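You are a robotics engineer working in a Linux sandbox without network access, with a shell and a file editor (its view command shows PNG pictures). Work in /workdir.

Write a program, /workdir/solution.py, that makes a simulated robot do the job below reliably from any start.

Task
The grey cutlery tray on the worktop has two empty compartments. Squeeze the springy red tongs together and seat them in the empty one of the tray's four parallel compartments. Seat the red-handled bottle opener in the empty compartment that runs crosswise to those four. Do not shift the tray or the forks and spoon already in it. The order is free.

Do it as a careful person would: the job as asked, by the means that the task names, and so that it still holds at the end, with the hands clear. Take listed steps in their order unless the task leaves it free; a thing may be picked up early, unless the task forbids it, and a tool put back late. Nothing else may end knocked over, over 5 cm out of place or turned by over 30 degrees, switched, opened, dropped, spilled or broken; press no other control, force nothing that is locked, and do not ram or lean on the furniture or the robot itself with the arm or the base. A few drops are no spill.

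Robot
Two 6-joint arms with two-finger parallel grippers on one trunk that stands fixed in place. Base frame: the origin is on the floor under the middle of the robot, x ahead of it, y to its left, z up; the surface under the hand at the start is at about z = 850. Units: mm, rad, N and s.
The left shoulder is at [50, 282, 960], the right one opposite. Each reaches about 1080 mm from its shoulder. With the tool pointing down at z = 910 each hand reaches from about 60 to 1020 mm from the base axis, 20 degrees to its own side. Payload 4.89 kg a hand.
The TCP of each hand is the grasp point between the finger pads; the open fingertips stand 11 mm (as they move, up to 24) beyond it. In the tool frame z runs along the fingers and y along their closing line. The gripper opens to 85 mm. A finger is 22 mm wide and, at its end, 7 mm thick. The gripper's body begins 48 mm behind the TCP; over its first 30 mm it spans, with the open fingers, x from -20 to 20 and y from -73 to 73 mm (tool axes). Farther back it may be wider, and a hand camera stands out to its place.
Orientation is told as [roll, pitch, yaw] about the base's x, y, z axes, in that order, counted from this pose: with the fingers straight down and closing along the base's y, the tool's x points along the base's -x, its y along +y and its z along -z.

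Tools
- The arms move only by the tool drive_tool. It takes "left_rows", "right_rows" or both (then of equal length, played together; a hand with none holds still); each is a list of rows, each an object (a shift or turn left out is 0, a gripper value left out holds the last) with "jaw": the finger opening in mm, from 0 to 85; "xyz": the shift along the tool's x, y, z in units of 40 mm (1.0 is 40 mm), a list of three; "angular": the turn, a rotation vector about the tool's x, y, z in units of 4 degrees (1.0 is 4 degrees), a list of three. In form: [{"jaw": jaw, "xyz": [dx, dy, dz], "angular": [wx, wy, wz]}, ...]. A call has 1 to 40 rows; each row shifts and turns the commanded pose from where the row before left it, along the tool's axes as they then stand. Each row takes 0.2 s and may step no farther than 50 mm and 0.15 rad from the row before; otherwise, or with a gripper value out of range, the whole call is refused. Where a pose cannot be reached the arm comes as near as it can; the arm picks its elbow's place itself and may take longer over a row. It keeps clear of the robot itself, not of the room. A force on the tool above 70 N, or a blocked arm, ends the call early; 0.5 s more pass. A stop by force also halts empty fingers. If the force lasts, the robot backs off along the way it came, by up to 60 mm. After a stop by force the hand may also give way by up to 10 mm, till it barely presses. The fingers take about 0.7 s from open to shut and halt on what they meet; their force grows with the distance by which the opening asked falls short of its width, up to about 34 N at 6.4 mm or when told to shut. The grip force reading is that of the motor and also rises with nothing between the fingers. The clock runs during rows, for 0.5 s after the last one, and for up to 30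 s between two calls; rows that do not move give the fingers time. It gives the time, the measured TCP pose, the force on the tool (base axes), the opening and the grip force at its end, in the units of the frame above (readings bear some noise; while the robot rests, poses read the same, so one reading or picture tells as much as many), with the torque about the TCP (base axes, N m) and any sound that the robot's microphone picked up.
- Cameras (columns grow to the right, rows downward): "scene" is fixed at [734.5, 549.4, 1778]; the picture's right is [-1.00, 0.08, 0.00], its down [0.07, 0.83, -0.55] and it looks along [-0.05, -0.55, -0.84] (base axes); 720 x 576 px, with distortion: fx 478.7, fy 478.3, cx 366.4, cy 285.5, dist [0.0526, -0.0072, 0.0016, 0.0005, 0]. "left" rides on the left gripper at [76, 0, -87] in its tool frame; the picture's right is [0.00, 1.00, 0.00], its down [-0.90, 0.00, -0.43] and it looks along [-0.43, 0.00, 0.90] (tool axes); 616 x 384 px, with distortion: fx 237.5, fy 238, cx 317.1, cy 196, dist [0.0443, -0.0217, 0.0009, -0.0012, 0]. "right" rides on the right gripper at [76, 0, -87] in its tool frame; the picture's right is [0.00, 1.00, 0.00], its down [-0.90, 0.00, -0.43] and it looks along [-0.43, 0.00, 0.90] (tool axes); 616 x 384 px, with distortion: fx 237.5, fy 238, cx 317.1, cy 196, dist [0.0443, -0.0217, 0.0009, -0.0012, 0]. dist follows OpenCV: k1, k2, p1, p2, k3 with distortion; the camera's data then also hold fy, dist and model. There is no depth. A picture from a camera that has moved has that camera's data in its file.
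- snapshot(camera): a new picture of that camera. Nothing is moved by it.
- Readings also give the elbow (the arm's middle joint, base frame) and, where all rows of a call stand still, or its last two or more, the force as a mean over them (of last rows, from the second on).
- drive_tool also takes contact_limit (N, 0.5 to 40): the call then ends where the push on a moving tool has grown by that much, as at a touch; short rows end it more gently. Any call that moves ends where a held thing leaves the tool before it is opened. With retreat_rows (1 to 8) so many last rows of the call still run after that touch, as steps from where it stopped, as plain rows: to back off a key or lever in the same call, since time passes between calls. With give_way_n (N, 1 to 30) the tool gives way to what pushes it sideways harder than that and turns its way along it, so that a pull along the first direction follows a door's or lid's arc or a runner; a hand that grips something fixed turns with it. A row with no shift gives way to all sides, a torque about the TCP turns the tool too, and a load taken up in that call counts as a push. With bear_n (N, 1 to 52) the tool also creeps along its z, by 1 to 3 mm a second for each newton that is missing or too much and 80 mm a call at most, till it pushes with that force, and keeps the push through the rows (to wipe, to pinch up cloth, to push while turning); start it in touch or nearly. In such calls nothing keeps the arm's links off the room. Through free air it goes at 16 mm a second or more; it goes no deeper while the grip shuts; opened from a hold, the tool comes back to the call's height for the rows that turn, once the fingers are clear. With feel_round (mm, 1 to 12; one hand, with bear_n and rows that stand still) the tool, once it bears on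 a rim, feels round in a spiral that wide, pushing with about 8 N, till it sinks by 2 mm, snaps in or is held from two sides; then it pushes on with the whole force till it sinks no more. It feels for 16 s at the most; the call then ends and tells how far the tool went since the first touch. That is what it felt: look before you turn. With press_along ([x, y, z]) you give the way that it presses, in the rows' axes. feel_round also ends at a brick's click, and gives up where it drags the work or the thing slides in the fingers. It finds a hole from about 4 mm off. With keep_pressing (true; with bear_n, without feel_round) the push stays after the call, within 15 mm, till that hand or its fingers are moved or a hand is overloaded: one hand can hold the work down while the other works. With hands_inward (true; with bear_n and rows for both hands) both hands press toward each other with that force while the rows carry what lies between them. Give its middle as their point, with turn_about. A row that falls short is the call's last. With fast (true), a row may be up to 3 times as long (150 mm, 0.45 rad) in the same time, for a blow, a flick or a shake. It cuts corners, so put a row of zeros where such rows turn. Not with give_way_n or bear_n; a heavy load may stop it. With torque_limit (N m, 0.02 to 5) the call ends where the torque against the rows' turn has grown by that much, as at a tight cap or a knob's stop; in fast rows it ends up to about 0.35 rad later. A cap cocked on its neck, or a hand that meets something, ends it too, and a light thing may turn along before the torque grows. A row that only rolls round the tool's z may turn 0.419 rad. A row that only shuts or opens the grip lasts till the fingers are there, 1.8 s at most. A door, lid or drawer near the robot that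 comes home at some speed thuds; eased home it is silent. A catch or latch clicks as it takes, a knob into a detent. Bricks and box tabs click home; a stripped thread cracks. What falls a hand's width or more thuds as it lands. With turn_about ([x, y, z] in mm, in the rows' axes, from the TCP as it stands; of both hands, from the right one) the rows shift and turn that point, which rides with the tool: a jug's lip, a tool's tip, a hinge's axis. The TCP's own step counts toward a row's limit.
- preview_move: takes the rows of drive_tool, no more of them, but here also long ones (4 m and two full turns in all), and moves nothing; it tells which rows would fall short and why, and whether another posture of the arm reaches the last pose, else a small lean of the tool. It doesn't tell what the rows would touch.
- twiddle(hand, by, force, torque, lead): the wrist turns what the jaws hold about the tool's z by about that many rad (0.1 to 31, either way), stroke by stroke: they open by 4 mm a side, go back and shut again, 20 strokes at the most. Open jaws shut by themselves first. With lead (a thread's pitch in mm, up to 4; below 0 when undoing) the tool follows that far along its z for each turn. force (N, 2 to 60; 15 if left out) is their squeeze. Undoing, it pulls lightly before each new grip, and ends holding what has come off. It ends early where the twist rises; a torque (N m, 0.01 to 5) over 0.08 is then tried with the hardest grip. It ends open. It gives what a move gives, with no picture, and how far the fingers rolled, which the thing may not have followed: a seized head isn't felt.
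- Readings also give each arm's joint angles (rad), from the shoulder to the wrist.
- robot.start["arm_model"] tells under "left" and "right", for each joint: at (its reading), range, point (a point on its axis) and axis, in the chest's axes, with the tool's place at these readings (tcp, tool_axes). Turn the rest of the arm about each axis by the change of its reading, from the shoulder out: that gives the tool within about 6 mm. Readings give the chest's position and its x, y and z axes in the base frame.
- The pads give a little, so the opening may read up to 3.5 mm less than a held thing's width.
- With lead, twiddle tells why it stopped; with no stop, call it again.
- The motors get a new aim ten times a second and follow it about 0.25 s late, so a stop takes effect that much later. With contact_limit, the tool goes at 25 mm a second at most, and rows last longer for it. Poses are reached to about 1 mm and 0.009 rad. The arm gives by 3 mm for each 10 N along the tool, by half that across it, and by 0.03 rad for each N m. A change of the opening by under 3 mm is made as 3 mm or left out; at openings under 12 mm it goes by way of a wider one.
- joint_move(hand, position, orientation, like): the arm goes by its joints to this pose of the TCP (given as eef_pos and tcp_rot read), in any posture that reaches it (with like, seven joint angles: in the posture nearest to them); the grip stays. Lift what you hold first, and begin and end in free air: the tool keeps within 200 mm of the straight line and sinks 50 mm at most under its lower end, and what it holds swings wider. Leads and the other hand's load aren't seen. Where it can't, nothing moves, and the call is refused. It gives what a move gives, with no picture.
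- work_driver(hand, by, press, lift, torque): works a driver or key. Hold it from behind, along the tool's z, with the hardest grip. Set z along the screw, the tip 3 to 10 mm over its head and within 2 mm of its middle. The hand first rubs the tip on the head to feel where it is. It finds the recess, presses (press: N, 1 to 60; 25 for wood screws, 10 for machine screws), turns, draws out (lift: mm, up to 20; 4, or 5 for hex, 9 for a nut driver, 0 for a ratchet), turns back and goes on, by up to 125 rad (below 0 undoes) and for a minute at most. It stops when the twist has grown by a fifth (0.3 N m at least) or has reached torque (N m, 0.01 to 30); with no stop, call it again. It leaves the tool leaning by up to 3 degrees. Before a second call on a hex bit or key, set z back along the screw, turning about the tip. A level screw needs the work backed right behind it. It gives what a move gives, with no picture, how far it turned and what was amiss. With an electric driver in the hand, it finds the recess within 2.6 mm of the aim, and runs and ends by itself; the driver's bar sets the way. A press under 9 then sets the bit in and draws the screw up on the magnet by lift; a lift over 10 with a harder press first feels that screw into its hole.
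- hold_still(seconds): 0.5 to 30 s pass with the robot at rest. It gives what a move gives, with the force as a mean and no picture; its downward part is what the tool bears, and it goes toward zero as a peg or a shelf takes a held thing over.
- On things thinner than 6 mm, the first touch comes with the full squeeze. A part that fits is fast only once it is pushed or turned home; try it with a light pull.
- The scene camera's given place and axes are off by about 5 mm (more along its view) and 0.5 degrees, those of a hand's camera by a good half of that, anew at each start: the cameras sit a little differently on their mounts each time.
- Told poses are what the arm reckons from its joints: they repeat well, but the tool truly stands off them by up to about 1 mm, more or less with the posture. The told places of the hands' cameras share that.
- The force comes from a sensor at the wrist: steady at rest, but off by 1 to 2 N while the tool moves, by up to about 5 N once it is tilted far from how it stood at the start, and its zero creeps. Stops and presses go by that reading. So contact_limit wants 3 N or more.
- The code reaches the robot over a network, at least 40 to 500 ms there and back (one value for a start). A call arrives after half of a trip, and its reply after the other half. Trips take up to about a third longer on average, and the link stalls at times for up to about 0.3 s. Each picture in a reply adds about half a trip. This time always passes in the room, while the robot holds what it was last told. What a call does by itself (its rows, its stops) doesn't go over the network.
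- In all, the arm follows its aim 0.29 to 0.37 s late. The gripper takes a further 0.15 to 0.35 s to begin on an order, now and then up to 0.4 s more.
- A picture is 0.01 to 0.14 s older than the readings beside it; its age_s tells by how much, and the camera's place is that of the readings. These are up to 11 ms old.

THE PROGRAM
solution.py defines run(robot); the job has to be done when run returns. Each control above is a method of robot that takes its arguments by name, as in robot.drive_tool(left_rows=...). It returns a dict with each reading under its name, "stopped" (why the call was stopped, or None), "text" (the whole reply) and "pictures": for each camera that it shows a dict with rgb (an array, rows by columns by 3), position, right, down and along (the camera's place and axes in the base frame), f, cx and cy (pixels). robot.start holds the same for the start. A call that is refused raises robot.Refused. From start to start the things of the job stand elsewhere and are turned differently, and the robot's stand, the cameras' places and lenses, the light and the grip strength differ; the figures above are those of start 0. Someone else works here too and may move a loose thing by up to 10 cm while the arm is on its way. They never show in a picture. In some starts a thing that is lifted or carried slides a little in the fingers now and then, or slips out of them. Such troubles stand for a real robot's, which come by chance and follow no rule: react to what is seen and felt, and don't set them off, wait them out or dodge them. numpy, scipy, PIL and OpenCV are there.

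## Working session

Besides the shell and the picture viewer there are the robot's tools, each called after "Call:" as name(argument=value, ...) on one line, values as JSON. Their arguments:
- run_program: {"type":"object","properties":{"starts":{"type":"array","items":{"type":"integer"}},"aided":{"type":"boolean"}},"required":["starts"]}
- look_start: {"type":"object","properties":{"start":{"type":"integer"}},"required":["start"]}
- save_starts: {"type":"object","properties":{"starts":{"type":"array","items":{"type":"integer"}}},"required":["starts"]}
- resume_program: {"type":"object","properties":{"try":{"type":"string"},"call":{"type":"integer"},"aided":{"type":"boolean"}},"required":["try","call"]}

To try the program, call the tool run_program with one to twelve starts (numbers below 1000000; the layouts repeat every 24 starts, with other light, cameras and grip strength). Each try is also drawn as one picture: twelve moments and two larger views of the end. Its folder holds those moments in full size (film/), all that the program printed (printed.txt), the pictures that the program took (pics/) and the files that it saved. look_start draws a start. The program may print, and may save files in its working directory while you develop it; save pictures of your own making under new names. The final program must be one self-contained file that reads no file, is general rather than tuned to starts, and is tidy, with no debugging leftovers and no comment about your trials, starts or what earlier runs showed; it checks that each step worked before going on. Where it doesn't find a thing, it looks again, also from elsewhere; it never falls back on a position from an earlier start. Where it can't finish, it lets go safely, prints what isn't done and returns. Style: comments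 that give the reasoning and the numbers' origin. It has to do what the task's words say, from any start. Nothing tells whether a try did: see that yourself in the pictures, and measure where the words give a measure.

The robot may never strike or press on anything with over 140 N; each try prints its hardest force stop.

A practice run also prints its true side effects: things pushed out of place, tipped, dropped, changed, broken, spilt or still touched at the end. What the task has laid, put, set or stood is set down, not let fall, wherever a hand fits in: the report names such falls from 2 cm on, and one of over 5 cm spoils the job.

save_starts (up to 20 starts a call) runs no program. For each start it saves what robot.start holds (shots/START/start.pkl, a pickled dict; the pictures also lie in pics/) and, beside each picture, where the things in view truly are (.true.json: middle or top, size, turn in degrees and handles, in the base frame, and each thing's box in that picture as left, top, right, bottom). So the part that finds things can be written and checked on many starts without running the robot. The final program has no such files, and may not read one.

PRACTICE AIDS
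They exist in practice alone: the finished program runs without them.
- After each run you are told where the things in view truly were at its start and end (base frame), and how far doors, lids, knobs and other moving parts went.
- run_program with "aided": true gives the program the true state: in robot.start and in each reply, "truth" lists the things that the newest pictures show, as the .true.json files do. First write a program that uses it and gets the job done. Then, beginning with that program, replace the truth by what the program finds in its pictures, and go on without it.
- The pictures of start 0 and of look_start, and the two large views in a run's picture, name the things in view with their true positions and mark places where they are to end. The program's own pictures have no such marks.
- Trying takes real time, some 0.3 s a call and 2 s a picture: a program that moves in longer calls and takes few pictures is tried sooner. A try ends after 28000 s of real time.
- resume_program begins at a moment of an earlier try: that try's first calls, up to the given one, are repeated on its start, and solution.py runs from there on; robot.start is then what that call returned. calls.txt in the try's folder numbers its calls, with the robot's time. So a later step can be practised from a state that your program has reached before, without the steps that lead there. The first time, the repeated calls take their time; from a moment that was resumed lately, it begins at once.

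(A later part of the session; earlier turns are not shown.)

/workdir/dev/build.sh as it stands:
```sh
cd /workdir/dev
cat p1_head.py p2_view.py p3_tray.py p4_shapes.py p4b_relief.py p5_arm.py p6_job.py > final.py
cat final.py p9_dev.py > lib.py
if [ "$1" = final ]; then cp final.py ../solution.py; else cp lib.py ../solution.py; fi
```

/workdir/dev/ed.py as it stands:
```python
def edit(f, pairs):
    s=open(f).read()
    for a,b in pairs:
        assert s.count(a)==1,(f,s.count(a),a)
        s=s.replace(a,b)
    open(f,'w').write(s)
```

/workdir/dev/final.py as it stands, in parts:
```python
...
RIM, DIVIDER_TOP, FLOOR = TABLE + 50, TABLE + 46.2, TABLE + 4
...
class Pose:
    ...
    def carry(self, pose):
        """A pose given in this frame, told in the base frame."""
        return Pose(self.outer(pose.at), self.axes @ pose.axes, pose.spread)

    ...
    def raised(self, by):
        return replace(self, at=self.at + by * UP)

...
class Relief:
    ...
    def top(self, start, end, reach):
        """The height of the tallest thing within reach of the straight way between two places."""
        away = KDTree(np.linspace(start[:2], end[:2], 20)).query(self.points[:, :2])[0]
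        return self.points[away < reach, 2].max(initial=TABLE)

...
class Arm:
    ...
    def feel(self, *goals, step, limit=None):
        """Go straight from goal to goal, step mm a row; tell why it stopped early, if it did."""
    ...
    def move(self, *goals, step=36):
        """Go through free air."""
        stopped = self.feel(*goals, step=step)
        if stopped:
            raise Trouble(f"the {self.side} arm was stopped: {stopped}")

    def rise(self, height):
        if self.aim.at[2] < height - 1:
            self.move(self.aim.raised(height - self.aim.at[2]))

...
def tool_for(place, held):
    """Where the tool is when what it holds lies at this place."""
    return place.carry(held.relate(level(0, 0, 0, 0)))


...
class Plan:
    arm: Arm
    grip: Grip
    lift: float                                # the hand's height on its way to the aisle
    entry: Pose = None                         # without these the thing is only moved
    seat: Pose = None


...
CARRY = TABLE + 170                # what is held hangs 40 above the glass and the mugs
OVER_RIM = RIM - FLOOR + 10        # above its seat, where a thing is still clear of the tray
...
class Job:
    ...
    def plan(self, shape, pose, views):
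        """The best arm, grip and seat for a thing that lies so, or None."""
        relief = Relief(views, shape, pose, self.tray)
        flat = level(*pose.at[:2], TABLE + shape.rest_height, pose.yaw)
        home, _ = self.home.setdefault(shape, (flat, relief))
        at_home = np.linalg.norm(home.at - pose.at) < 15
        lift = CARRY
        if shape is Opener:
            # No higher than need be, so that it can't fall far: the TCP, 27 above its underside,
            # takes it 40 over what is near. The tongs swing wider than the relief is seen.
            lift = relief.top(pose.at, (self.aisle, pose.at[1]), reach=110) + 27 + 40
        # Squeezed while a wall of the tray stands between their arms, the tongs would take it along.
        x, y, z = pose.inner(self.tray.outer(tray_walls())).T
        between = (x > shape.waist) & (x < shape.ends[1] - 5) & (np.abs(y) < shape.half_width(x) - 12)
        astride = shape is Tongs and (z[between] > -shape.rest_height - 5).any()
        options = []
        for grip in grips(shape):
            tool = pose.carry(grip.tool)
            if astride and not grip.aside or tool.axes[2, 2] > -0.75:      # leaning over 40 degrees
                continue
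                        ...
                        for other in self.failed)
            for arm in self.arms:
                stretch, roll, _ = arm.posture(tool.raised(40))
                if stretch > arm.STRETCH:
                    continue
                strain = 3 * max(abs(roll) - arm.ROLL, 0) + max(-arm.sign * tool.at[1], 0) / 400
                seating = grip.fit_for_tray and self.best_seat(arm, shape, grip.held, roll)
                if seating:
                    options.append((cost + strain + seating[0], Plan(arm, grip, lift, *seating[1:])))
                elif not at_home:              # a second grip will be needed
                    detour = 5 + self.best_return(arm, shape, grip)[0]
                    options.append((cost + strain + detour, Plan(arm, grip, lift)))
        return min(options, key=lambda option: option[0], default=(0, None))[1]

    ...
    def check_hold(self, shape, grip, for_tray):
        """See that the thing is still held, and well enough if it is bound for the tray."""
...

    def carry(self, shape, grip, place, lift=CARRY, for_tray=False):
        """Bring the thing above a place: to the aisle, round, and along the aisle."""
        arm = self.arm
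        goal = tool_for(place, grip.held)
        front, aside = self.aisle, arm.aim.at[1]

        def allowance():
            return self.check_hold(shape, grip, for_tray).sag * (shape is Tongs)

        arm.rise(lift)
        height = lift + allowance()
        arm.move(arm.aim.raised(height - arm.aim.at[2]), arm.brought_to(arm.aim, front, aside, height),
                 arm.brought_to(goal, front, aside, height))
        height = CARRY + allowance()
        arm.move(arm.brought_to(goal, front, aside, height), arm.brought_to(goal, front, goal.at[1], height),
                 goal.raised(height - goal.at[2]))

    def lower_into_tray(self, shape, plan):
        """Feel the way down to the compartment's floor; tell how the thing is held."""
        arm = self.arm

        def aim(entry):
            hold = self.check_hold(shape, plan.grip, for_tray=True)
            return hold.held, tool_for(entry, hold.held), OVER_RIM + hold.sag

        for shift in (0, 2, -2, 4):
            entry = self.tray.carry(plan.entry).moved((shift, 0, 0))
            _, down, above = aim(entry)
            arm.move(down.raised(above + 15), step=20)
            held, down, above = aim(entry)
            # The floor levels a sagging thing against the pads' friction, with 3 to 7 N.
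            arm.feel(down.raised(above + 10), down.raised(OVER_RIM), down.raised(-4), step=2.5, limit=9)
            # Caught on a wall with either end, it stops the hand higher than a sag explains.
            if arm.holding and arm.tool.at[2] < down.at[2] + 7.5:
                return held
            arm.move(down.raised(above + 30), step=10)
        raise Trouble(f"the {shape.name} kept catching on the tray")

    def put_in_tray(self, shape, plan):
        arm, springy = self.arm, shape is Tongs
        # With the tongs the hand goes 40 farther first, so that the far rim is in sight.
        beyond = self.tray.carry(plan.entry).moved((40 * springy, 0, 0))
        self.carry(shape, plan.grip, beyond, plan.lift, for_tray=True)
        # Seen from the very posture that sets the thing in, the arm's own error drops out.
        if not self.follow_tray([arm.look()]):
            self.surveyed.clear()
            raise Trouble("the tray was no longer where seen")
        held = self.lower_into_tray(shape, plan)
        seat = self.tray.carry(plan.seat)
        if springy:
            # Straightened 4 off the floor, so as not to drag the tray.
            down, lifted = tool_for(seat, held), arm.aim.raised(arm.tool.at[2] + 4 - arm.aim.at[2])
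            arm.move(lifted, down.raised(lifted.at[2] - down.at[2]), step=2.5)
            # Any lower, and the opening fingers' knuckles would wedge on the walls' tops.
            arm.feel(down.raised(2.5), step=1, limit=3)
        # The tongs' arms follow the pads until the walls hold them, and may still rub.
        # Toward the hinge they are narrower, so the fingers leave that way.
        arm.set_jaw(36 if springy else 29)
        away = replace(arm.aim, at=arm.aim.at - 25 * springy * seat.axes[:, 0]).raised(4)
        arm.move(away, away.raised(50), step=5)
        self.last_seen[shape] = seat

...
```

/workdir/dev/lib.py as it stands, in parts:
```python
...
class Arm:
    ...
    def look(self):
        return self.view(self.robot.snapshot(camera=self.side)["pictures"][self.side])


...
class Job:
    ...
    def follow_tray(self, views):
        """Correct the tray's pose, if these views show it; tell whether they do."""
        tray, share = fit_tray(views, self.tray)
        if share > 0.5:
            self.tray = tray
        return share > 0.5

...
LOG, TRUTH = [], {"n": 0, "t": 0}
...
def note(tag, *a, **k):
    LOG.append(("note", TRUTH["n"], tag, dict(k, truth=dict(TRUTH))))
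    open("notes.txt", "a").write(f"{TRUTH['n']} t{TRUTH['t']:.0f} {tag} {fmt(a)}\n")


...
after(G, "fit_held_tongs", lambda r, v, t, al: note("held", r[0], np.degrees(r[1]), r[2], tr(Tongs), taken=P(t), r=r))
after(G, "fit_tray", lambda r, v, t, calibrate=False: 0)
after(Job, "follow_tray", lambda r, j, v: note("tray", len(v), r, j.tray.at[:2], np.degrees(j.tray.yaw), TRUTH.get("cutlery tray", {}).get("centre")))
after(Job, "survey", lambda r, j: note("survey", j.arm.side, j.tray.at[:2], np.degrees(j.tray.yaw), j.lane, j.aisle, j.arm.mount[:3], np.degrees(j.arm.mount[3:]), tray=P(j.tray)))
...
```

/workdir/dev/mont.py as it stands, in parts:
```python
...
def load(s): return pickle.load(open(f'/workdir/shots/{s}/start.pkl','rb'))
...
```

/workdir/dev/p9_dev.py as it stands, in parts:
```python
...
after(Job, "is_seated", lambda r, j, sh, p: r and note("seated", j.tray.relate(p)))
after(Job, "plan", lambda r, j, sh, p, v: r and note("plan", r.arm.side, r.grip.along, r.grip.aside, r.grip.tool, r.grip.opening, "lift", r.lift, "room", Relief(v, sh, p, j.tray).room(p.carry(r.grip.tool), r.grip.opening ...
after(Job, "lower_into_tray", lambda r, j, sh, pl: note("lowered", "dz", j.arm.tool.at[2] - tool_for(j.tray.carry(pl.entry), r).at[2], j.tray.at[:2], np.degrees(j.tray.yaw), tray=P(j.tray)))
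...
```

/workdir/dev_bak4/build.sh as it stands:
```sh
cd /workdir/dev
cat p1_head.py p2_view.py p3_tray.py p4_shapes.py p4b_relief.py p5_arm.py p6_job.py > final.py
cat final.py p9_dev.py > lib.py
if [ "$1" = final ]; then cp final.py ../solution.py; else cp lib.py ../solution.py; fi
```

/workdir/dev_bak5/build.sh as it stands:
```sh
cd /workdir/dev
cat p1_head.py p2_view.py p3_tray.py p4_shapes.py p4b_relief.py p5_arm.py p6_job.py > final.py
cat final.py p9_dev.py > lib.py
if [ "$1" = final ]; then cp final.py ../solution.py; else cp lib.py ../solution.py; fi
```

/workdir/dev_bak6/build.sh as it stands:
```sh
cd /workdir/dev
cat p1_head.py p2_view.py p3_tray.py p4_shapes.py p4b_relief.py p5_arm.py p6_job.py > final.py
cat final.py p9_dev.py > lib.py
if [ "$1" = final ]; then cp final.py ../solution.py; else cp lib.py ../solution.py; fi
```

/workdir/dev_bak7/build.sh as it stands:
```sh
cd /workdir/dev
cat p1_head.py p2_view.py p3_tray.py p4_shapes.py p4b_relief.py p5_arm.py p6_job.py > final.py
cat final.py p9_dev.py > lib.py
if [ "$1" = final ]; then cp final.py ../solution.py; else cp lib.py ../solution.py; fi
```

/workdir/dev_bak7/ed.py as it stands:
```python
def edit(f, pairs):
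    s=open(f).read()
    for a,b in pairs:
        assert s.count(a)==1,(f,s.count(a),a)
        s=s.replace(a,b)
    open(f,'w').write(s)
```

Call:
run_program(starts=[13,37,61,85], aided=true)

```text
start 13: the program crashed; ended at 11 s after 6 calls; force stops 0; side effects: bottle opener is still touched; picture: runs/047_start13/film.png
truly, at the start (base frame, mm): tongs middle [514.0, -355.0, 865.0], turned 150.0 degrees; cutlery tray top [550.0, -194.0, 854.0], turned -88.0 degrees; bottle opener middle [574.0, 288.0, 862.0], turned 10.0 degrees; cutlery tray top [717.0, -85.0, 854.0], turned -88.0 degrees; tumbler middle [715.0, -390.0, 896.0], turned -90.0 degrees; fork middle [529.0, 23.0, 865.0], turned 2.0 degrees; fork middle [552.0, -4.0, 865.0], turned 2.0 degrees; fork middle [562.0, -44.0, 865.0], turned 2.0 degrees; spoon middle [535.0, -126.0, 863.0], turned 4.0 degrees; fork middle [527.0, -73.0, 865.0], turned 2.0 degrees; cutlery tray middle [579.0, -91.0, 875.0], turned -88.0 degrees; cereal bowl middle [760.0, 220.0, 884.0], turned -90.0 degrees; toaster cancel button middle [825.0, -390.0, 888.0], slid to -0.0 (shut 0.0, open 2.0); mug middle [725.0, -560.0, 897.0], turned -110.0 degrees; toaster browning dial middle [821.0, -450.0, 888.0], turned to 100.0 degrees (shut 0.0, open 250.0); toaster lever middle [931.0, -420.0, 976.0], slid to -0.0 (shut 0.0, open 76.0)
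truly, at the end (base frame, mm): tongs middle [514.0, -355.0, 865.0], turned 150.0 degrees; cutlery tray top [550.0, -194.0, 854.0], turned -88.0 degrees; bottle opener middle [574.0, 287.0, 862.0], turned 10.0 degrees; cutlery tray top [717.0, -85.0, 854.0], turned -88.0 degrees; sponge middle [730.0, 380.0, 866.0]; cereal bowl middle [760.0, 220.0, 884.0], turned -90.0 degrees; fork middle [529.0, 23.0, 865.0], turned 2.0 degrees; tumbler middle [715.0, -390.0, 896.0], turned -90.0 degrees; fork middle [552.0, -4.0, 865.0], turned 2.0 degrees; spoon middle [535.0, -126.0, 863.0], turned 4.0 degrees; cutlery tray middle [579.0, -91.0, 875.0], turned -88.0 degrees; sink plug middle [860.0, 430.0, 863.0], turned -90.0 degrees; fork middle [562.0, -44.0, 865.0], turned 2.0 degrees; dish brush middle [885.0, 240.0, 870.0], turned -87.0 degrees; toaster cancel button middle [825.0, -390.0, 888.0], slid to -0.0 (shut 0.0, open 2.0); fork middle [527.0, -73.0, 865.0], turned 2.0 degrees
truly, parts that move: toaster cancel button slides from 0 (shut) to 2 (open) mm: -0 at the start, -0 to -0 on the way, -0 at the end; toaster browning dial turns from 0 (shut) to 250 (open) degrees: 100 at the start, 100 to 100 on the way, 100 at the end; toaster lever slides from 0 (shut) to 76 (open) mm: -0 at the start, -0 to -0 on the way, -0 at the end
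Traceback (most recent call last):
  File "solution.py", line 1389, in run
    L.move(tool.raised(100), tool.raised(30)); L.feel(tool, step=10); L.set_jaw(0)
                                                                      ~~~~~~~~~^^^
  File "solution.py", line 1340, in new
    show(r, *a, **k)
    ~~~~^^^^^^^^^^^^
  File "solution.py", line 1365, in <lambda>
    after(Arm, "set_jaw", lambda r, a, o: o < 37 and note("jaw", o, a.opening, float(rd(a, "gripper_force")), rd(a, "contact_force")))
                                                                                     ~~^^^^^^^^^^^^^^^^^^^^
  File "solution.py", line 1350, in rd
    return np.array(TRUTH["d"][arm.side + "_" + k])
                    ~~~~~^^^^^
KeyError: 'd'

start 37: the program crashed; ended at 13 s after 6 calls; force stops 0; side effects: bottle opener is still touched; picture: runs/047_start37/film.png
truly, at the start (base frame, mm): tongs middle [514.0, -355.0, 865.0], turned 150.0 degrees; cutlery tray top [550.0, -194.0, 854.0], turned -88.0 degrees; bottle opener middle [574.0, 288.0, 862.0], turned 10.0 degrees; cutlery tray top [717.0, -85.0, 854.0], turned -88.0 degrees; fork middle [529.0, 23.0, 865.0], turned 2.0 degrees; fork middle [552.0, -4.0, 865.0], turned 2.0 degrees; fork middle [562.0, -44.0, 865.0], turned 2.0 degrees; fork middle [527.0, -73.0, 865.0], turned 2.0 degrees; cutlery tray middle [579.0, -91.0, 875.0], turned -88.0 degrees; tumbler middle [715.0, -390.0, 896.0], turned -90.0 degrees; spoon middle [535.0, -126.0, 863.0], turned 4.0 degrees; cereal bowl middle [760.0, 220.0, 884.0], turned -90.0 degrees; toaster cancel button middle [825.0, -390.0, 888.0], slid to -0.0 (shut 0.0, open 2.0); mug middle [725.0, -560.0, 897.0], turned -110.0 degrees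; toaster browning dial middle [821.0, -450.0, 888.0], turned to 100.0 degrees (shut 0.0, open 250.0); toaster lever middle [931.0, -420.0, 976.0], slid to -0.0 (shut 0.0, open 76.0)
truly, at the end (base frame, mm): tongs middle [514.0, -355.0, 865.0], turned 150.0 degrees; cutlery tray top [550.0, -194.0, 854.0], turned -88.0 degrees; bottle opener middle [574.0, 287.0, 862.0], turned 10.0 degrees; cutlery tray top [717.0, -85.0, 854.0], turned -88.0 degrees; sponge middle [730.0, 380.0, 866.0]; cereal bowl middle [760.0, 220.0, 884.0], turned -90.0 degrees; fork middle [529.0, 23.0, 865.0], turned 2.0 degrees; fork middle [552.0, -4.0, 865.0], turned 2.0 degrees; fork middle [562.0, -44.0, 865.0], turned 2.0 degrees; sink plug middle [860.0, 430.0, 863.0], turned -90.0 degrees; dish brush middle [885.0, 240.0, 870.0], turned -87.0 degrees; tumbler middle [715.0, -390.0, 896.0], turned -90.0 degrees; slice of bread middle [709.0, 610.0, 863.0]; side plate middle [710.0, 610.0, 860.0], turned -90.0 degrees; fork middle [527.0, -73.0, 865.0], turned 2.0 degrees; spoon middle [535.0, -126.0, 863.0], turned 4.0 degrees
truly, parts that move: toaster cancel button slides from 0 (shut) to 2 (open) mm: -0 at the start, -0 to -0 on the way, -0 at the end; toaster browning dial turns from 0 (shut) to 250 (open) degrees: 100 at the start, 100 to 100 on the way, 100 at the end; toaster lever slides from 0 (shut) to 76 (open) mm: -0 at the start, -0 to -0 on the way, -0 at the end
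Traceback (most recent call last):
  File "solution.py", line 1389, in run
    L.move(tool.raised(100), tool.raised(30)); L.feel(tool, step=10); L.set_jaw(0)
                                                                      ~~~~~~~~~^^^
  File "solution.py", line 1340, in new
    show(r, *a, **k)
    ~~~~^^^^^^^^^^^^
  File "solution.py", line 1365, in <lambda>
    after(Arm, "set_jaw", lambda r, a, o: o < 37 and note("jaw", o, a.opening, float(rd(a, "gripper_force")), rd(a, "contact_force")))
                                                                                     ~~^^^^^^^^^^^^^^^^^^^^
  File "solution.py", line 1350, in rd
    return np.array(TRUTH["d"][arm.side + "_" + k])
                    ~~~~~^^^^^
KeyError: 'd'

start 61: the program crashed; ended at 13 s after 6 calls; force stops 0; side effects: none; picture: runs/047_start61/film.png
truly, at the start (base frame, mm): tongs middle [514.0, -355.0, 865.0], turned 150.0 degrees; cutlery tray top [550.0, -194.0, 854.0], turned -88.0 degrees; bottle opener middle [574.0, 288.0, 862.0], turned 10.0 degrees; cutlery tray top [717.0, -85.0, 854.0], turned -88.0 degrees; fork middle [529.0, 23.0, 865.0], turned 2.0 degrees; fork middle [552.0, -4.0, 865.0], turned 2.0 degrees; fork middle [562.0, -44.0, 865.0], turned 2.0 degrees; fork middle [527.0, -73.0, 865.0], turned 2.0 degrees; tumbler middle [715.0, -390.0, 896.0], turned -90.0 degrees; cereal bowl middle [760.0, 220.0, 884.0], turned -90.0 degrees; cutlery tray middle [579.0, -91.0, 875.0], turned -88.0 degrees; mug middle [725.0, -560.0, 897.0], turned -110.0 degrees; spoon middle [535.0, -126.0, 863.0], turned 4.0 degrees; toaster browning dial middle [822.0, -450.0, 888.0], turned to 100.0 degrees (shut 0.0, open 250.0); toaster cancel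 button middle [825.0, -390.0, 888.0], slid to -0.0 (shut 0.0, open 2.0); sponge middle [730.0, 380.0, 866.0]
truly, at the end (base frame, mm): tongs middle [514.0, -355.0, 865.0], turned 150.0 degrees; cutlery tray top [550.0, -194.0, 854.0], turned -88.0 degrees; bottle opener middle [553.0, 206.0, 862.0], turned 22.0 degrees; cutlery tray top [717.0, -85.0, 854.0], turned -88.0 degrees; sponge middle [730.0, 380.0, 866.0]; cereal bowl middle [760.0, 220.0, 884.0], turned -90.0 degrees; fork middle [529.0, 23.0, 865.0], turned 2.0 degrees; fork middle [552.0, -4.0, 865.0], turned 2.0 degrees; sink plug middle [860.0, 430.0, 863.0], turned -90.0 degrees; fork middle [562.0, -44.0, 865.0], turned 2.0 degrees; dish brush middle [885.0, 240.0, 870.0], turned -87.0 degrees; tumbler middle [715.0, -390.0, 896.0], turned -90.0 degrees; slice of bread middle [709.0, 610.0, 863.0]; side plate middle [710.0, 610.0, 860.0], turned -90.0 degrees; fork middle [527.0, -73.0, 865.0], turned 2.0 degrees; mug middle [725.0, -560.0, 897.0], turned -110.0 degrees
truly, parts that move: toaster browning dial turns from 0 (shut) to 250 (open) degrees: 100 at the start, 100 to 100 on the way, 100 at the end; toaster cancel button slides from 0 (shut) to 2 (open) mm: -0 at the start, -0 to -0 on the way, -0 at the end; toaster lever slides from 0 (shut) to 76 (open) mm: -0 at the start, -0 to -0 on the way, -0 at the end
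Traceback (most recent call last):
  File "solution.py", line 1389, in run
    L.move(tool.raised(100), tool.raised(30)); L.feel(tool, step=10); L.set_jaw(0)
                                                                      ~~~~~~~~~^^^
  File "solution.py", line 1340, in new
    show(r, *a, **k)
    ~~~~^^^^^^^^^^^^
  File "solution.py", line 1365, in <lambda>
    after(Arm, "set_jaw", lambda r, a, o: o < 37 and note("jaw", o, a.opening, float(rd(a, "gripper_force")), rd(a, "contact_force")))
                                                                                     ~~^^^^^^^^^^^^^^^^^^^^
  File "solution.py", line 1350, in rd
    return np.array(TRUTH["d"][arm.side + "_" + k])
                    ~~~~~^^^^^
KeyError: 'd'

start 85: the program crashed; ended at 11 s after 6 calls; force stops 0; side effects: bottle opener is still touched; picture: runs/047_start85/film.png
truly, at the start (base frame, mm): tongs middle [514.0, -355.0, 865.0], turned 150.0 degrees; cutlery tray top [550.0, -194.0, 854.0], turned -88.0 degrees; bottle opener middle [574.0, 288.0, 862.0], turned 10.0 degrees; cutlery tray top [717.0, -85.0, 854.0], turned -88.0 degrees; tumbler middle [715.0, -390.0, 896.0], turned -90.0 degrees; spoon middle [535.0, -126.0, 863.0], turned 4.0 degrees; fork middle [529.0, 23.0, 865.0], turned 2.0 degrees; fork middle [552.0, -4.0, 865.0], turned 2.0 degrees; cereal bowl middle [760.0, 220.0, 884.0], turned -90.0 degrees; cutlery tray middle [579.0, -91.0, 875.0], turned -88.0 degrees; toaster cancel button middle [825.0, -390.0, 888.0], slid to -0.0 (shut 0.0, open 2.0); fork middle [562.0, -44.0, 865.0], turned 2.0 degrees; fork middle [527.0, -73.0, 865.0], turned 2.0 degrees; mug middle [725.0, -560.0, 897.0], turned -110.0 degrees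; toaster lever middle [931.0, -420.0, 976.0], slid to -0.0 (shut 0.0, open 76.0); sponge middle [730.0, 380.0, 866.0]
truly, at the end (base frame, mm): tongs middle [514.0, -355.0, 865.0], turned 150.0 degrees; cutlery tray top [550.0, -194.0, 854.0], turned -88.0 degrees; bottle opener middle [574.0, 288.0, 862.0], turned 10.0 degrees; cutlery tray top [717.0, -85.0, 854.0], turned -88.0 degrees; sponge middle [730.0, 380.0, 866.0]; cereal bowl middle [760.0, 220.0, 884.0], turned -90.0 degrees; tumbler middle [715.0, -390.0, 896.0], turned -90.0 degrees; fork middle [529.0, 23.0, 865.0], turned 2.0 degrees; spoon middle [535.0, -126.0, 863.0], turned 4.0 degrees; fork middle [552.0, -4.0, 865.0], turned 2.0 degrees; cutlery tray middle [579.0, -91.0, 875.0], turned -88.0 degrees; toaster cancel button middle [825.0, -390.0, 888.0], slid to -0.0 (shut 0.0, open 2.0); fork middle [527.0, -73.0, 865.0], turned 2.0 degrees; fork middle [562.0, -44.0, 865.0], turned 2.0 degrees; sink plug middle [860.0, 430.0, 863.0], turned -90.0 degrees; dish brush middle [885.0, 240.0, 870.0], turned -87.0 degrees
truly, parts that move: toaster cancel button slides from 0 (shut) to 2 (open) mm: -0 at the start, -0 to -0 on the way, -0 at the end; toaster lever slides from 0 (shut) to 76 (open) mm: -0 at the start, -0 to -0 on the way, -0 at the end
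Traceback (most recent call last):
  File "solution.py", line 1389, in run
    L.move(tool.raised(100), tool.raised(30)); L.feel(tool, step=10); L.set_jaw(0)
                                                                      ~~~~~~~~~^^^
  File "solution.py", line 1340, in new
    show(r, *a, **k)
    ~~~~^^^^^^^^^^^^
  File "solution.py", line 1365, in <lambda>
    after(Arm, "set_jaw", lambda r, a, o: o < 37 and note("jaw", o, a.opening, float(rd(a, "gripper_force")), rd(a, "contact_force")))
                                                                                     ~~^^^^^^^^^^^^^^^^^^^^
  File "solution.py", line 1350, in rd
    return np.array(TRUTH["d"][arm.side + "_" + k])
                    ~~~~~^^^^^
KeyError: 'd'
```

```bash
cd /workdir/dev; cat final.py r9.py > ../solution.py
python3 - <<'E'
import cv2,numpy as np
rows=[]
for d,names in (("044_start155",("019","023","034")),("046_start167",("019","023","034"))):
    rows.append(np.hstack([cv2.resize(cv2.imread(f"/workdir/runs/{d}/pics/{n}_right.png"),None,fx=.65,fy=.65,interpolation=cv2.INTER_AREA) for n in names]))
cv2.imwrite("m0.png",np.vstack(rows))
E
```

```text
(no output)
```

View /workdir/dev/m0.png

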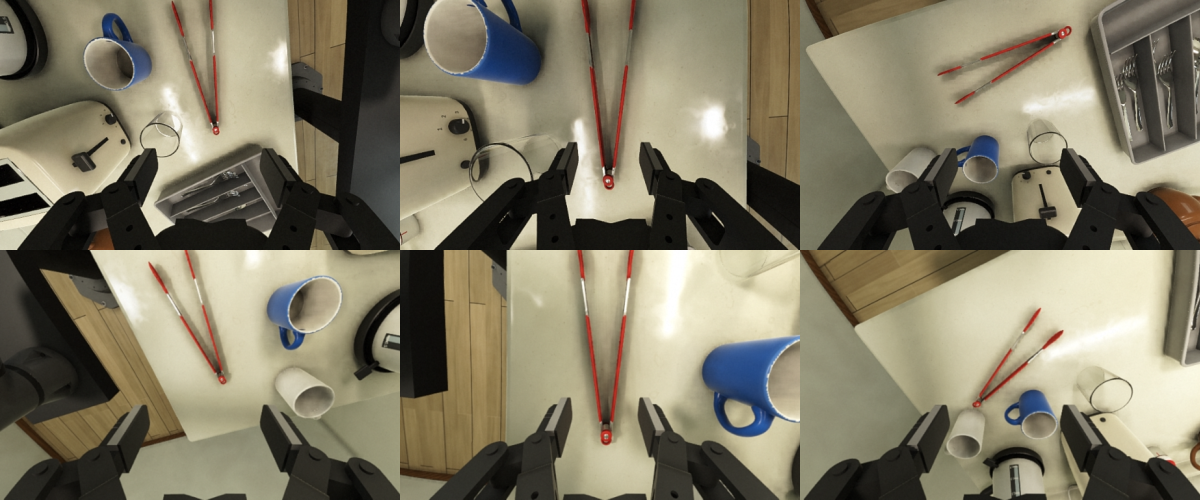

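Call:
run_program(starts=[13,37,85], aided=true)

```text
start 13: the program ran to its end; ended at 1027 s after 514 calls; force stops 0; side effects: bottle opener tipped; bottle opener was dropped, not set down; picture: runs/048_start13/film.png
truly, at the start (base frame, mm): tongs middle [514.0, -355.0, 865.0], turned 150.0 degrees; cutlery tray top [550.0, -194.0, 854.0], turned -88.0 degrees; bottle opener middle [574.0, 288.0, 862.0], turned 10.0 degrees; cutlery tray top [717.0, -85.0, 854.0], turned -88.0 degrees; tumbler middle [715.0, -390.0, 896.0], turned -90.0 degrees; fork middle [529.0, 23.0, 865.0], turned 2.0 degrees; fork middle [552.0, -4.0, 865.0], turned 2.0 degrees; fork middle [562.0, -44.0, 865.0], turned 2.0 degrees; spoon middle [535.0, -126.0, 863.0], turned 4.0 degrees; fork middle [527.0, -73.0, 865.0], turned 2.0 degrees; cutlery tray middle [579.0, -91.0, 875.0], turned -88.0 degrees; cereal bowl middle [760.0, 220.0, 884.0], turned -90.0 degrees; toaster cancel button middle [825.0, -390.0, 888.0], slid to -0.0 (shut 0.0, open 2.0); mug middle [725.0, -560.0, 897.0], turned -110.0 degrees; toaster browning dial middle [821.0, -450.0, 888.0], turned to 100.0 degrees (shut 0.0, open 250.0); toaster lever middle [931.0, -420.0, 976.0], slid to -0.0 (shut 0.0, open 76.0)
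truly, at the end (base frame, mm): tongs middle [514.0, -355.0, 865.0], turned 150.0 degrees; cutlery tray top [550.0, -194.0, 854.0], turned -88.0 degrees; bottle opener middle [589.0, 424.0, 857.0], turned -8.0 degrees; cutlery tray top [717.0, -85.0, 854.0], turned -88.0 degrees; tumbler middle [715.0, -390.0, 896.0], turned -90.0 degrees; sponge middle [732.0, 378.0, 866.0]; spoon middle [535.0, -126.0, 863.0], turned 4.0 degrees; cutlery tray middle [579.0, -91.0, 875.0], turned -88.0 degrees; cereal bowl middle [760.0, 220.0, 884.0], turned -90.0 degrees; toaster cancel button middle [825.0, -390.0, 888.0], slid to -0.0 (shut 0.0, open 2.0); fork middle [527.0, -73.0, 865.0], turned 2.0 degrees; mug middle [725.0, -560.0, 897.0], turned -110.0 degrees; toaster browning dial middle [821.0, -450.0, 888.0], turned to 100.0 degrees (shut 0.0, open 250.0); fork middle [562.0, -44.0, 865.0], turned 2.0 degrees; fork middle [529.0, 23.0, 865.0], turned 2.0 degrees; fork middle [552.0, -4.0, 865.0], turned 2.0 degrees
truly, parts that move: toaster cancel button slides from 0 (shut) to 2 (open) mm: -0 at the start, -0 to -0 on the way, -0 at the end; toaster browning dial turns from 0 (shut) to 250 (open) degrees: 100 at the start, 100 to 100 on the way, 100 at the end; toaster lever slides from 0 (shut) to 76 (open) mm: -0 at the start, -0 to -0 on the way, -0 at the end

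start 37: the program ran to its end; ended at 1203 s after 511 calls; force stops 0; side effects: bottle opener tipped; bottle opener was dropped, not set down; picture: runs/048_start37/film.png
truly, at the start (base frame, mm): tongs middle [514.0, -355.0, 865.0], turned 150.0 degrees; cutlery tray top [550.0, -194.0, 854.0], turned -88.0 degrees; bottle opener middle [574.0, 288.0, 862.0], turned 10.0 degrees; cutlery tray top [717.0, -85.0, 854.0], turned -88.0 degrees; fork middle [529.0, 23.0, 865.0], turned 2.0 degrees; fork middle [552.0, -4.0, 865.0], turned 2.0 degrees; fork middle [562.0, -44.0, 865.0], turned 2.0 degrees; fork middle [527.0, -73.0, 865.0], turned 2.0 degrees; cutlery tray middle [579.0, -91.0, 875.0], turned -88.0 degrees; tumbler middle [715.0, -390.0, 896.0], turned -90.0 degrees; spoon middle [535.0, -126.0, 863.0], turned 4.0 degrees; cereal bowl middle [760.0, 220.0, 884.0], turned -90.0 degrees; toaster cancel button middle [825.0, -390.0, 888.0], slid to -0.0 (shut 0.0, open 2.0); mug middle [725.0, -560.0, 897.0], turned -110.0 degrees; toaster browning dial middle [821.0, -450.0, 888.0], turned to 100.0 degrees (shut 0.0, open 250.0); toaster lever middle [931.0, -420.0, 976.0], slid to -0.0 (shut 0.0, open 76.0)
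truly, at the end (base frame, mm): tongs middle [514.0, -355.0, 865.0], turned 150.0 degrees; cutlery tray top [550.0, -194.0, 854.0], turned -88.0 degrees; bottle opener middle [510.0, 490.0, 857.0], turned 92.0 degrees; cutlery tray top [717.0, -85.0, 854.0], turned -88.0 degrees; sponge middle [730.0, 380.0, 866.0]; cereal bowl middle [760.0, 220.0, 884.0], turned -90.0 degrees; tumbler middle [715.0, -390.0, 896.0], turned -90.0 degrees; spoon middle [535.0, -126.0, 863.0], turned 4.0 degrees; cutlery tray middle [579.0, -91.0, 875.0], turned -88.0 degrees; fork middle [529.0, 23.0, 865.0], turned 2.0 degrees; toaster cancel button middle [825.0, -390.0, 888.0], slid to -0.0 (shut 0.0, open 2.0); fork middle [527.0, -73.0, 865.0], turned 2.0 degrees; mug middle [725.0, -560.0, 897.0], turned -110.0 degrees; slice of bread middle [709.0, 610.0, 863.0]; toaster browning dial middle [821.0, -450.0, 888.0], turned to 100.0 degrees (shut 0.0, open 250.0); side plate middle [710.0, 610.0, 860.0], turned -90.0 degrees
truly, parts that move: toaster cancel button slides from 0 (shut) to 2 (open) mm: -0 at the start, -0 to -0 on the way, -0 at the end; toaster browning dial turns from 0 (shut) to 250 (open) degrees: 100 at the start, 100 to 100 on the way, 100 at the end; toaster lever slides from 0 (shut) to 76 (open) mm: -0 at the start, -0 to -0 on the way, -0 at the end

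start 85: the program ran to its end; ended at 1042 s after 514 calls; force stops 0; side effects: bottle opener was dropped, not set down; picture: runs/048_start85/film.png
truly, at the start (base frame, mm): tongs middle [514.0, -355.0, 865.0], turned 150.0 degrees; cutlery tray top [550.0, -194.0, 854.0], turned -88.0 degrees; bottle opener middle [574.0, 288.0, 862.0], turned 10.0 degrees; cutlery tray top [717.0, -85.0, 854.0], turned -88.0 degrees; tumbler middle [715.0, -390.0, 896.0], turned -90.0 degrees; spoon middle [535.0, -126.0, 863.0], turned 4.0 degrees; fork middle [529.0, 23.0, 865.0], turned 2.0 degrees; fork middle [552.0, -4.0, 865.0], turned 2.0 degrees; cereal bowl middle [760.0, 220.0, 884.0], turned -90.0 degrees; cutlery tray middle [579.0, -91.0, 875.0], turned -88.0 degrees; toaster cancel button middle [825.0, -390.0, 888.0], slid to -0.0 (shut 0.0, open 2.0); fork middle [562.0, -44.0, 865.0], turned 2.0 degrees; fork middle [527.0, -73.0, 865.0], turned 2.0 degrees; mug middle [725.0, -560.0, 897.0], turned -110.0 degrees; toaster lever middle [931.0, -420.0, 976.0], slid to -0.0 (shut 0.0, open 76.0); sponge middle [730.0, 380.0, 866.0]
truly, at the end (base frame, mm): tongs middle [514.0, -355.0, 865.0], turned 150.0 degrees; cutlery tray top [550.0, -194.0, 854.0], turned -88.0 degrees; bottle opener middle [581.0, 457.0, 861.0], turned 31.0 degrees; cutlery tray top [717.0, -85.0, 854.0], turned -88.0 degrees; tumbler middle [715.0, -390.0, 896.0], turned -90.0 degrees; spoon middle [535.0, -126.0, 863.0], turned 4.0 degrees; cutlery tray middle [579.0, -91.0, 875.0], turned -88.0 degrees; toaster cancel button middle [825.0, -390.0, 888.0], slid to -0.0 (shut 0.0, open 2.0); sponge middle [730.0, 380.0, 866.0]; fork middle [527.0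, -73.0, 865.0], turned 2.0 degrees; cereal bowl middle [760.0, 220.0, 884.0], turned -90.0 degrees; fork middle [562.0, -44.0, 865.0], turned 2.0 degrees; mug middle [725.0, -560.0, 897.0], turned -110.0 degrees; toaster lever middle [931.0, -420.0, 976.0], slid to -0.0 (shut 0.0, open 76.0); fork middle [552.0, -4.0, 865.0], turned 2.0 degrees; fork middle [529.0, 23.0, 865.0], turned 2.0 degrees
truly, parts that move: toaster cancel button slides from 0 (shut) to 2 (open) mm: -0 at the start, -0 to -0 on the way, -0 at the end; toaster lever slides from 0 (shut) to 76 (open) mm: -0 at the start, -0 to -0 on the way, -0 at the end
```

```bash
cd /workdir/dev; sh build.sh final; cat ../runs/048_*/drops.txt | awk '{n[$1" "$2]++; f[$1" "$2]+=$3} END{for(k in n) print k, f[k]"/"n[k]}' | sort; python3 - <<'E'
import json
for d,n in (("044_start155","023"),("044_start155","034"),("046_start167","023")):
    print(json.load(open(f"/workdir/runs/{d}/pics/{n}_right.json"))["position"])
E
```

```text
1020 10 8/48
1020 36 9/47
965 10 4/47
965 36 1/48
[512.6, -408.1, 1081.8]
[471.8, -380.9, 1207.1]
[499.8, -439.1, 1083.0]
```

```bash
cd /workdir/dev
python3 - <<'E'
from ed import edit
edit('p6_job.py',[
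("""    lift: float                                # the hand's height on its way to the aisle
""","""    heights: tuple                             # of the hand, to the aisle and along it, before sag
"""),
("""        lift = CARRY
        if shape is Opener:
            # No higher than need be, so that it can't fall far: the TCP, 27 above its underside,
            # takes it 40 over what is near. The tongs swing wider than the relief is seen.
            lift = relief.top(pose.at, (self.aisle, pose.at[1]), reach=110) + 27 + 40
""","""        heights = (CARRY, CARRY)
        if shape is Opener:
            # No higher than need be, as it bounces over if it falls far. The TCP is 27 above
            # its underside. The tongs swing wider than the relief is seen, so they go high.
            corner = (self.aisle, pose.at[1])
            near, onward = (relief.top(corner, end, reach=110) for end in (pose.at, self.tray.at))
            heights = (near + 27, onward + 27)
"""),
("Plan(arm, grip, lift, *seating[1:])","Plan(arm, grip, heights, *seating[1:])"),
("Plan(arm, grip, lift)))","Plan(arm, grip, heights)))"),
("""    def carry(self, shape, grip, place, lift=CARRY, for_tray=False):""",
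 """    def carry(self, shape, grip, place, heights=(CARRY, CARRY), for_tray=False):"""),
("""        front, aside = self.aisle, arm.aim.at[1]

        def allowance():
            return self.check_hold(shape, grip, for_tray).sag * (shape is Tongs)

        arm.rise(lift)
        height = lift + allowance()
""","""        front, aside = self.aisle, arm.aim.at[1]
        if shape is Tongs:
            arm.rise(heights[0])               # they show a sag only once they hang free
        height = heights[0] + self.check_hold(shape, grip, for_tray).sag
"""),
("""        height = CARRY + allowance()
""","""        height = heights[1] + self.check_hold(shape, grip, for_tray).sag
"""),
("""            return hold.held, tool_for(entry, hold.held), OVER_RIM + hold.sag
""","""            down = tool_for(entry, hold.held)
            # The opener's sag is the worst case. The tongs' is as seen, and may yet grow.
            return hold.held, down, down.raised(RIM - FLOOR + hold.sag + 22 * (shape is Tongs))
"""),
("""            _, down, above = aim(entry)
            arm.move(down.raised(above + 15), step=20)
            held, down, above = aim(entry)
""","""            arm.move(aim(entry)[2], step=20)
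            held, down, over = aim(entry)
"""),
("arm.feel(down.raised(above + 10), down.raised(OVER_RIM)","arm.feel(over, down.raised(OVER_RIM)"),
("arm.move(down.raised(above + 30), step=10)","arm.move(over.raised(18), step=10)"),
("beyond, plan.lift, for_tray=True","beyond, plan.heights, for_tray=True"),
])
edit('p9_dev.py',[('"lift", r.lift,','"lift", r.heights,')])
E
sh build.sh; awk 'length>110' final.py; grep -n "def carry(self, shape" -A16 p6_job.py; cd ../runs/046_start168; awk '{printf "%s:%s:%s ",$1,$2,substr($4,1,1)}' calls.txt | cut -c300-1000; ls pics | grep png | sed -n 10,40p | tr '\n' ' '
```

```text
325:    def carry(self, shape, grip, place, heights=(CARRY, CARRY), for_tray=False):
326-        """Bring the thing above a place: to the aisle, round, and along the aisle."""
327-        arm = self.arm
328-        goal = tool_for(place, grip.held)
329-        front, aside = self.aisle, arm.aim.at[1]
330-        if shape is Tongs:
331-            arm.rise(heights[0])               # they show a sag only once they hang free
332-        height = heights[0] + self.check_hold(shape, grip, for_tray).sag
333-        arm.move(arm.aim.raised(height - arm.aim.at[2]), arm.brought_to(arm.aim, front, aside, height),
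334-                 arm.brought_to(goal, front, aside, height))
335-        height = heights[1] + self.check_hold(shape, grip, for_tray).sag
336-        arm.move(arm.brought_to(goal, front, aside, height), arm.brought_to(goal, front, goal.at[1], height),
337-                 goal.raised(height - goal.at[2]))
338-
339-    def lower_into_tray(self, shape, plan):
340-        """Feel the way down to the compartment's floor; tell how the thing is held."""
341-        arm = self.arm
32:76.9:s 33:80.8:d 34:81.1:s 35:88.8:d 36:92.0:d 37:92.2:s 38:99.0:d 39:99.1:s 40:101.7:d 41:103.7:d 42:103.8:s 43:111.8:d 44:111.9:s 45:117.0:d 46:117.1:s 47:117.3:s 48:119.4:d 49:119.5:s 50:128.5:d 51:130.3:d 52:133.9:d 53:134.1:s 54:136.1:d 55:136.2:s 56:143.6:d 57:146.4:d 58:146.5:s 59:148.3:d 60:148.4:s 61:155.8:d 62:158.7:d 63:158.8:s 64:160.4:d 65:160.5:s 66:167.7:d 67:170.7:d 68:172.3:d 69:172.5:s 70:180.7:d 71:180.8:s 72:185.6:d 73:185.7:s 74:194.7:d 75:198.1:d 76:200.1:d 77:202.7:d 78:204.9:d 79:207.3:d 80:209.6:d 81:212.2:d 82:212.3:s 83:216.2:d 84:216.3:s 85:220.3:d 86:220.4:s 87:227.5:d 88:234.4:d 89:234.5:s 90:241.3:d 91:241.4:s 92:244.0:d 93:246.1:d 94:246.2:s 95:254.2:d 96:25
022_right.png 025_right.png 031_right.png 034_right.png 036_right.png 039_right.png 041_right.png 044_right.png 048_right.png 051_right.png 054_right.png 057_right.png 059_right.png 060_right.png 063_right.png 068_right.png 071_right.png 075_right.png 077_right.png 081_right.png 083_right.png 088_right.png 091_right.png 093_right.png 104_right.png 106_right.png 109_right.png 113_right.png 115_right.png 118_right.png 121_right.png 
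```

```bash
cd /workdir/dev; python3 - <<'E'
from ed import edit
edit('p6_job.py',[
("""        if shape is Tongs:
            arm.rise(heights[0])               # they show a sag only once they hang free
""","""        arm.rise(heights[0])
"""),
("heights = (near + 27, onward + 27)","heights = (max(near, pose.at[2] - shape.rest_height) + 27, onward + 27)"),
])
E
sh build.sh
python3 - <<'E'
import cv2,numpy as np,json
d="046_start168"
def im(n): return cv2.resize(cv2.imread(f"/workdir/runs/{d}/pics/{n}_right.png")[0:300,167:467],None,fx=1.05,fy=1.05)
ns=("051","054","057","060"),("063","068","071","118")
cv2.imwrite("m0.png",np.vstack([np.hstack([im(n) for n in r]) for r in ns]))
for n in ns[0]+ns[1]:
    j=json.load(open(f"/workdir/runs/{d}/pics/{n}_right.json")); print(n,j["position"],np.round(j["along"],2))
E
```

```text
051 [618.0, -281.3, 989.4] [ 0.04 -0.14 -0.99]
054 [617.8, -281.2, 1126.8] [ 0.04 -0.14 -0.99]
057 [660.1, -361.0, 1127.2] [-0.1   0.1  -0.99]
060 [872.8, 49.7, 1135.6] [-0.14  0.04 -0.99]
063 [843.2, 55.9, 1096.1] [-0.14  0.05 -0.99]
068 [845.2, 55.7, 1115.2] [-0.14  0.05 -0.99]
071 [847.2, 55.6, 1067.4] [-0.14  0.05 -0.99]
118 [597.2, -394.1, 1119.6] [ 0.32 -0.03 -0.95]
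```

View /workdir/dev/m0.png

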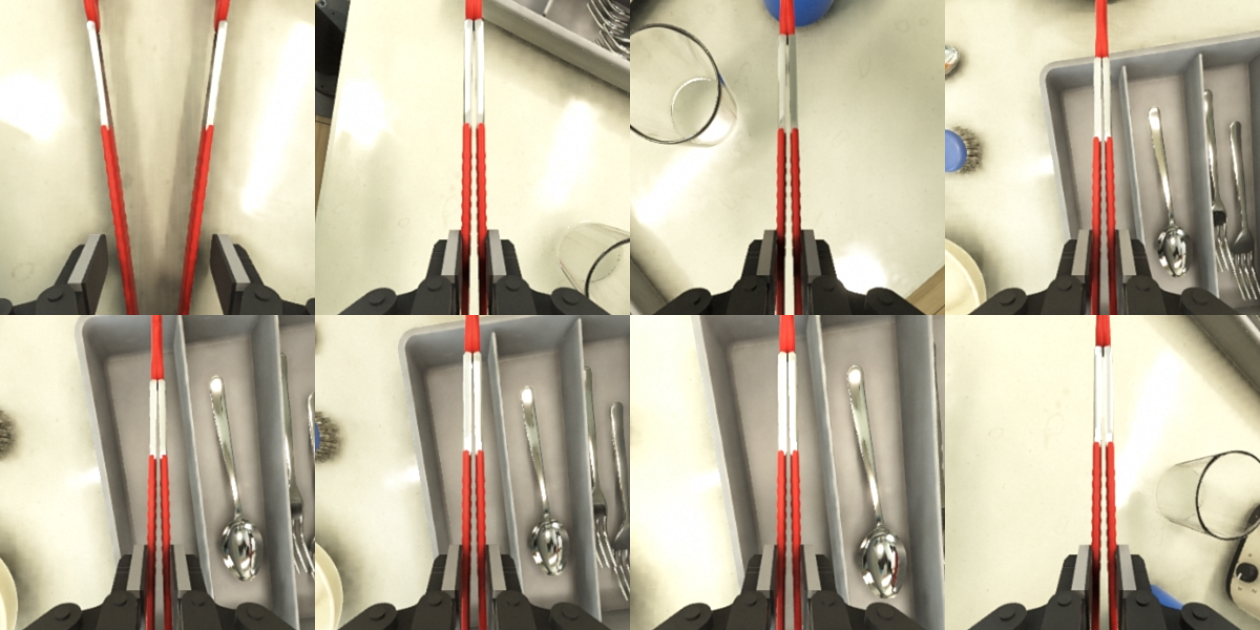

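```bash
cd /workdir/dev; python3 - <<'E'
from ed import edit
edit('p6_job.py',[
("""            arm.move(over.raised(18), step=10)
""","""            arm.move(over.raised(18), step=10)
            self.follow_tray([arm.look()])     # the touch may have nudged it
"""),
])
edit('p9_dev.py',[("calibrate=False: 0)","calibrate=False: TRUTH.__setitem__('share', r[1]))"),
('note("tray", len(v), r,','note("tray", len(v), r, TRUTH["share"], j.arm.tool.at[2],')])
E
sh build.sh; awk 'length>110' final.py
```

```text
(no output)
```

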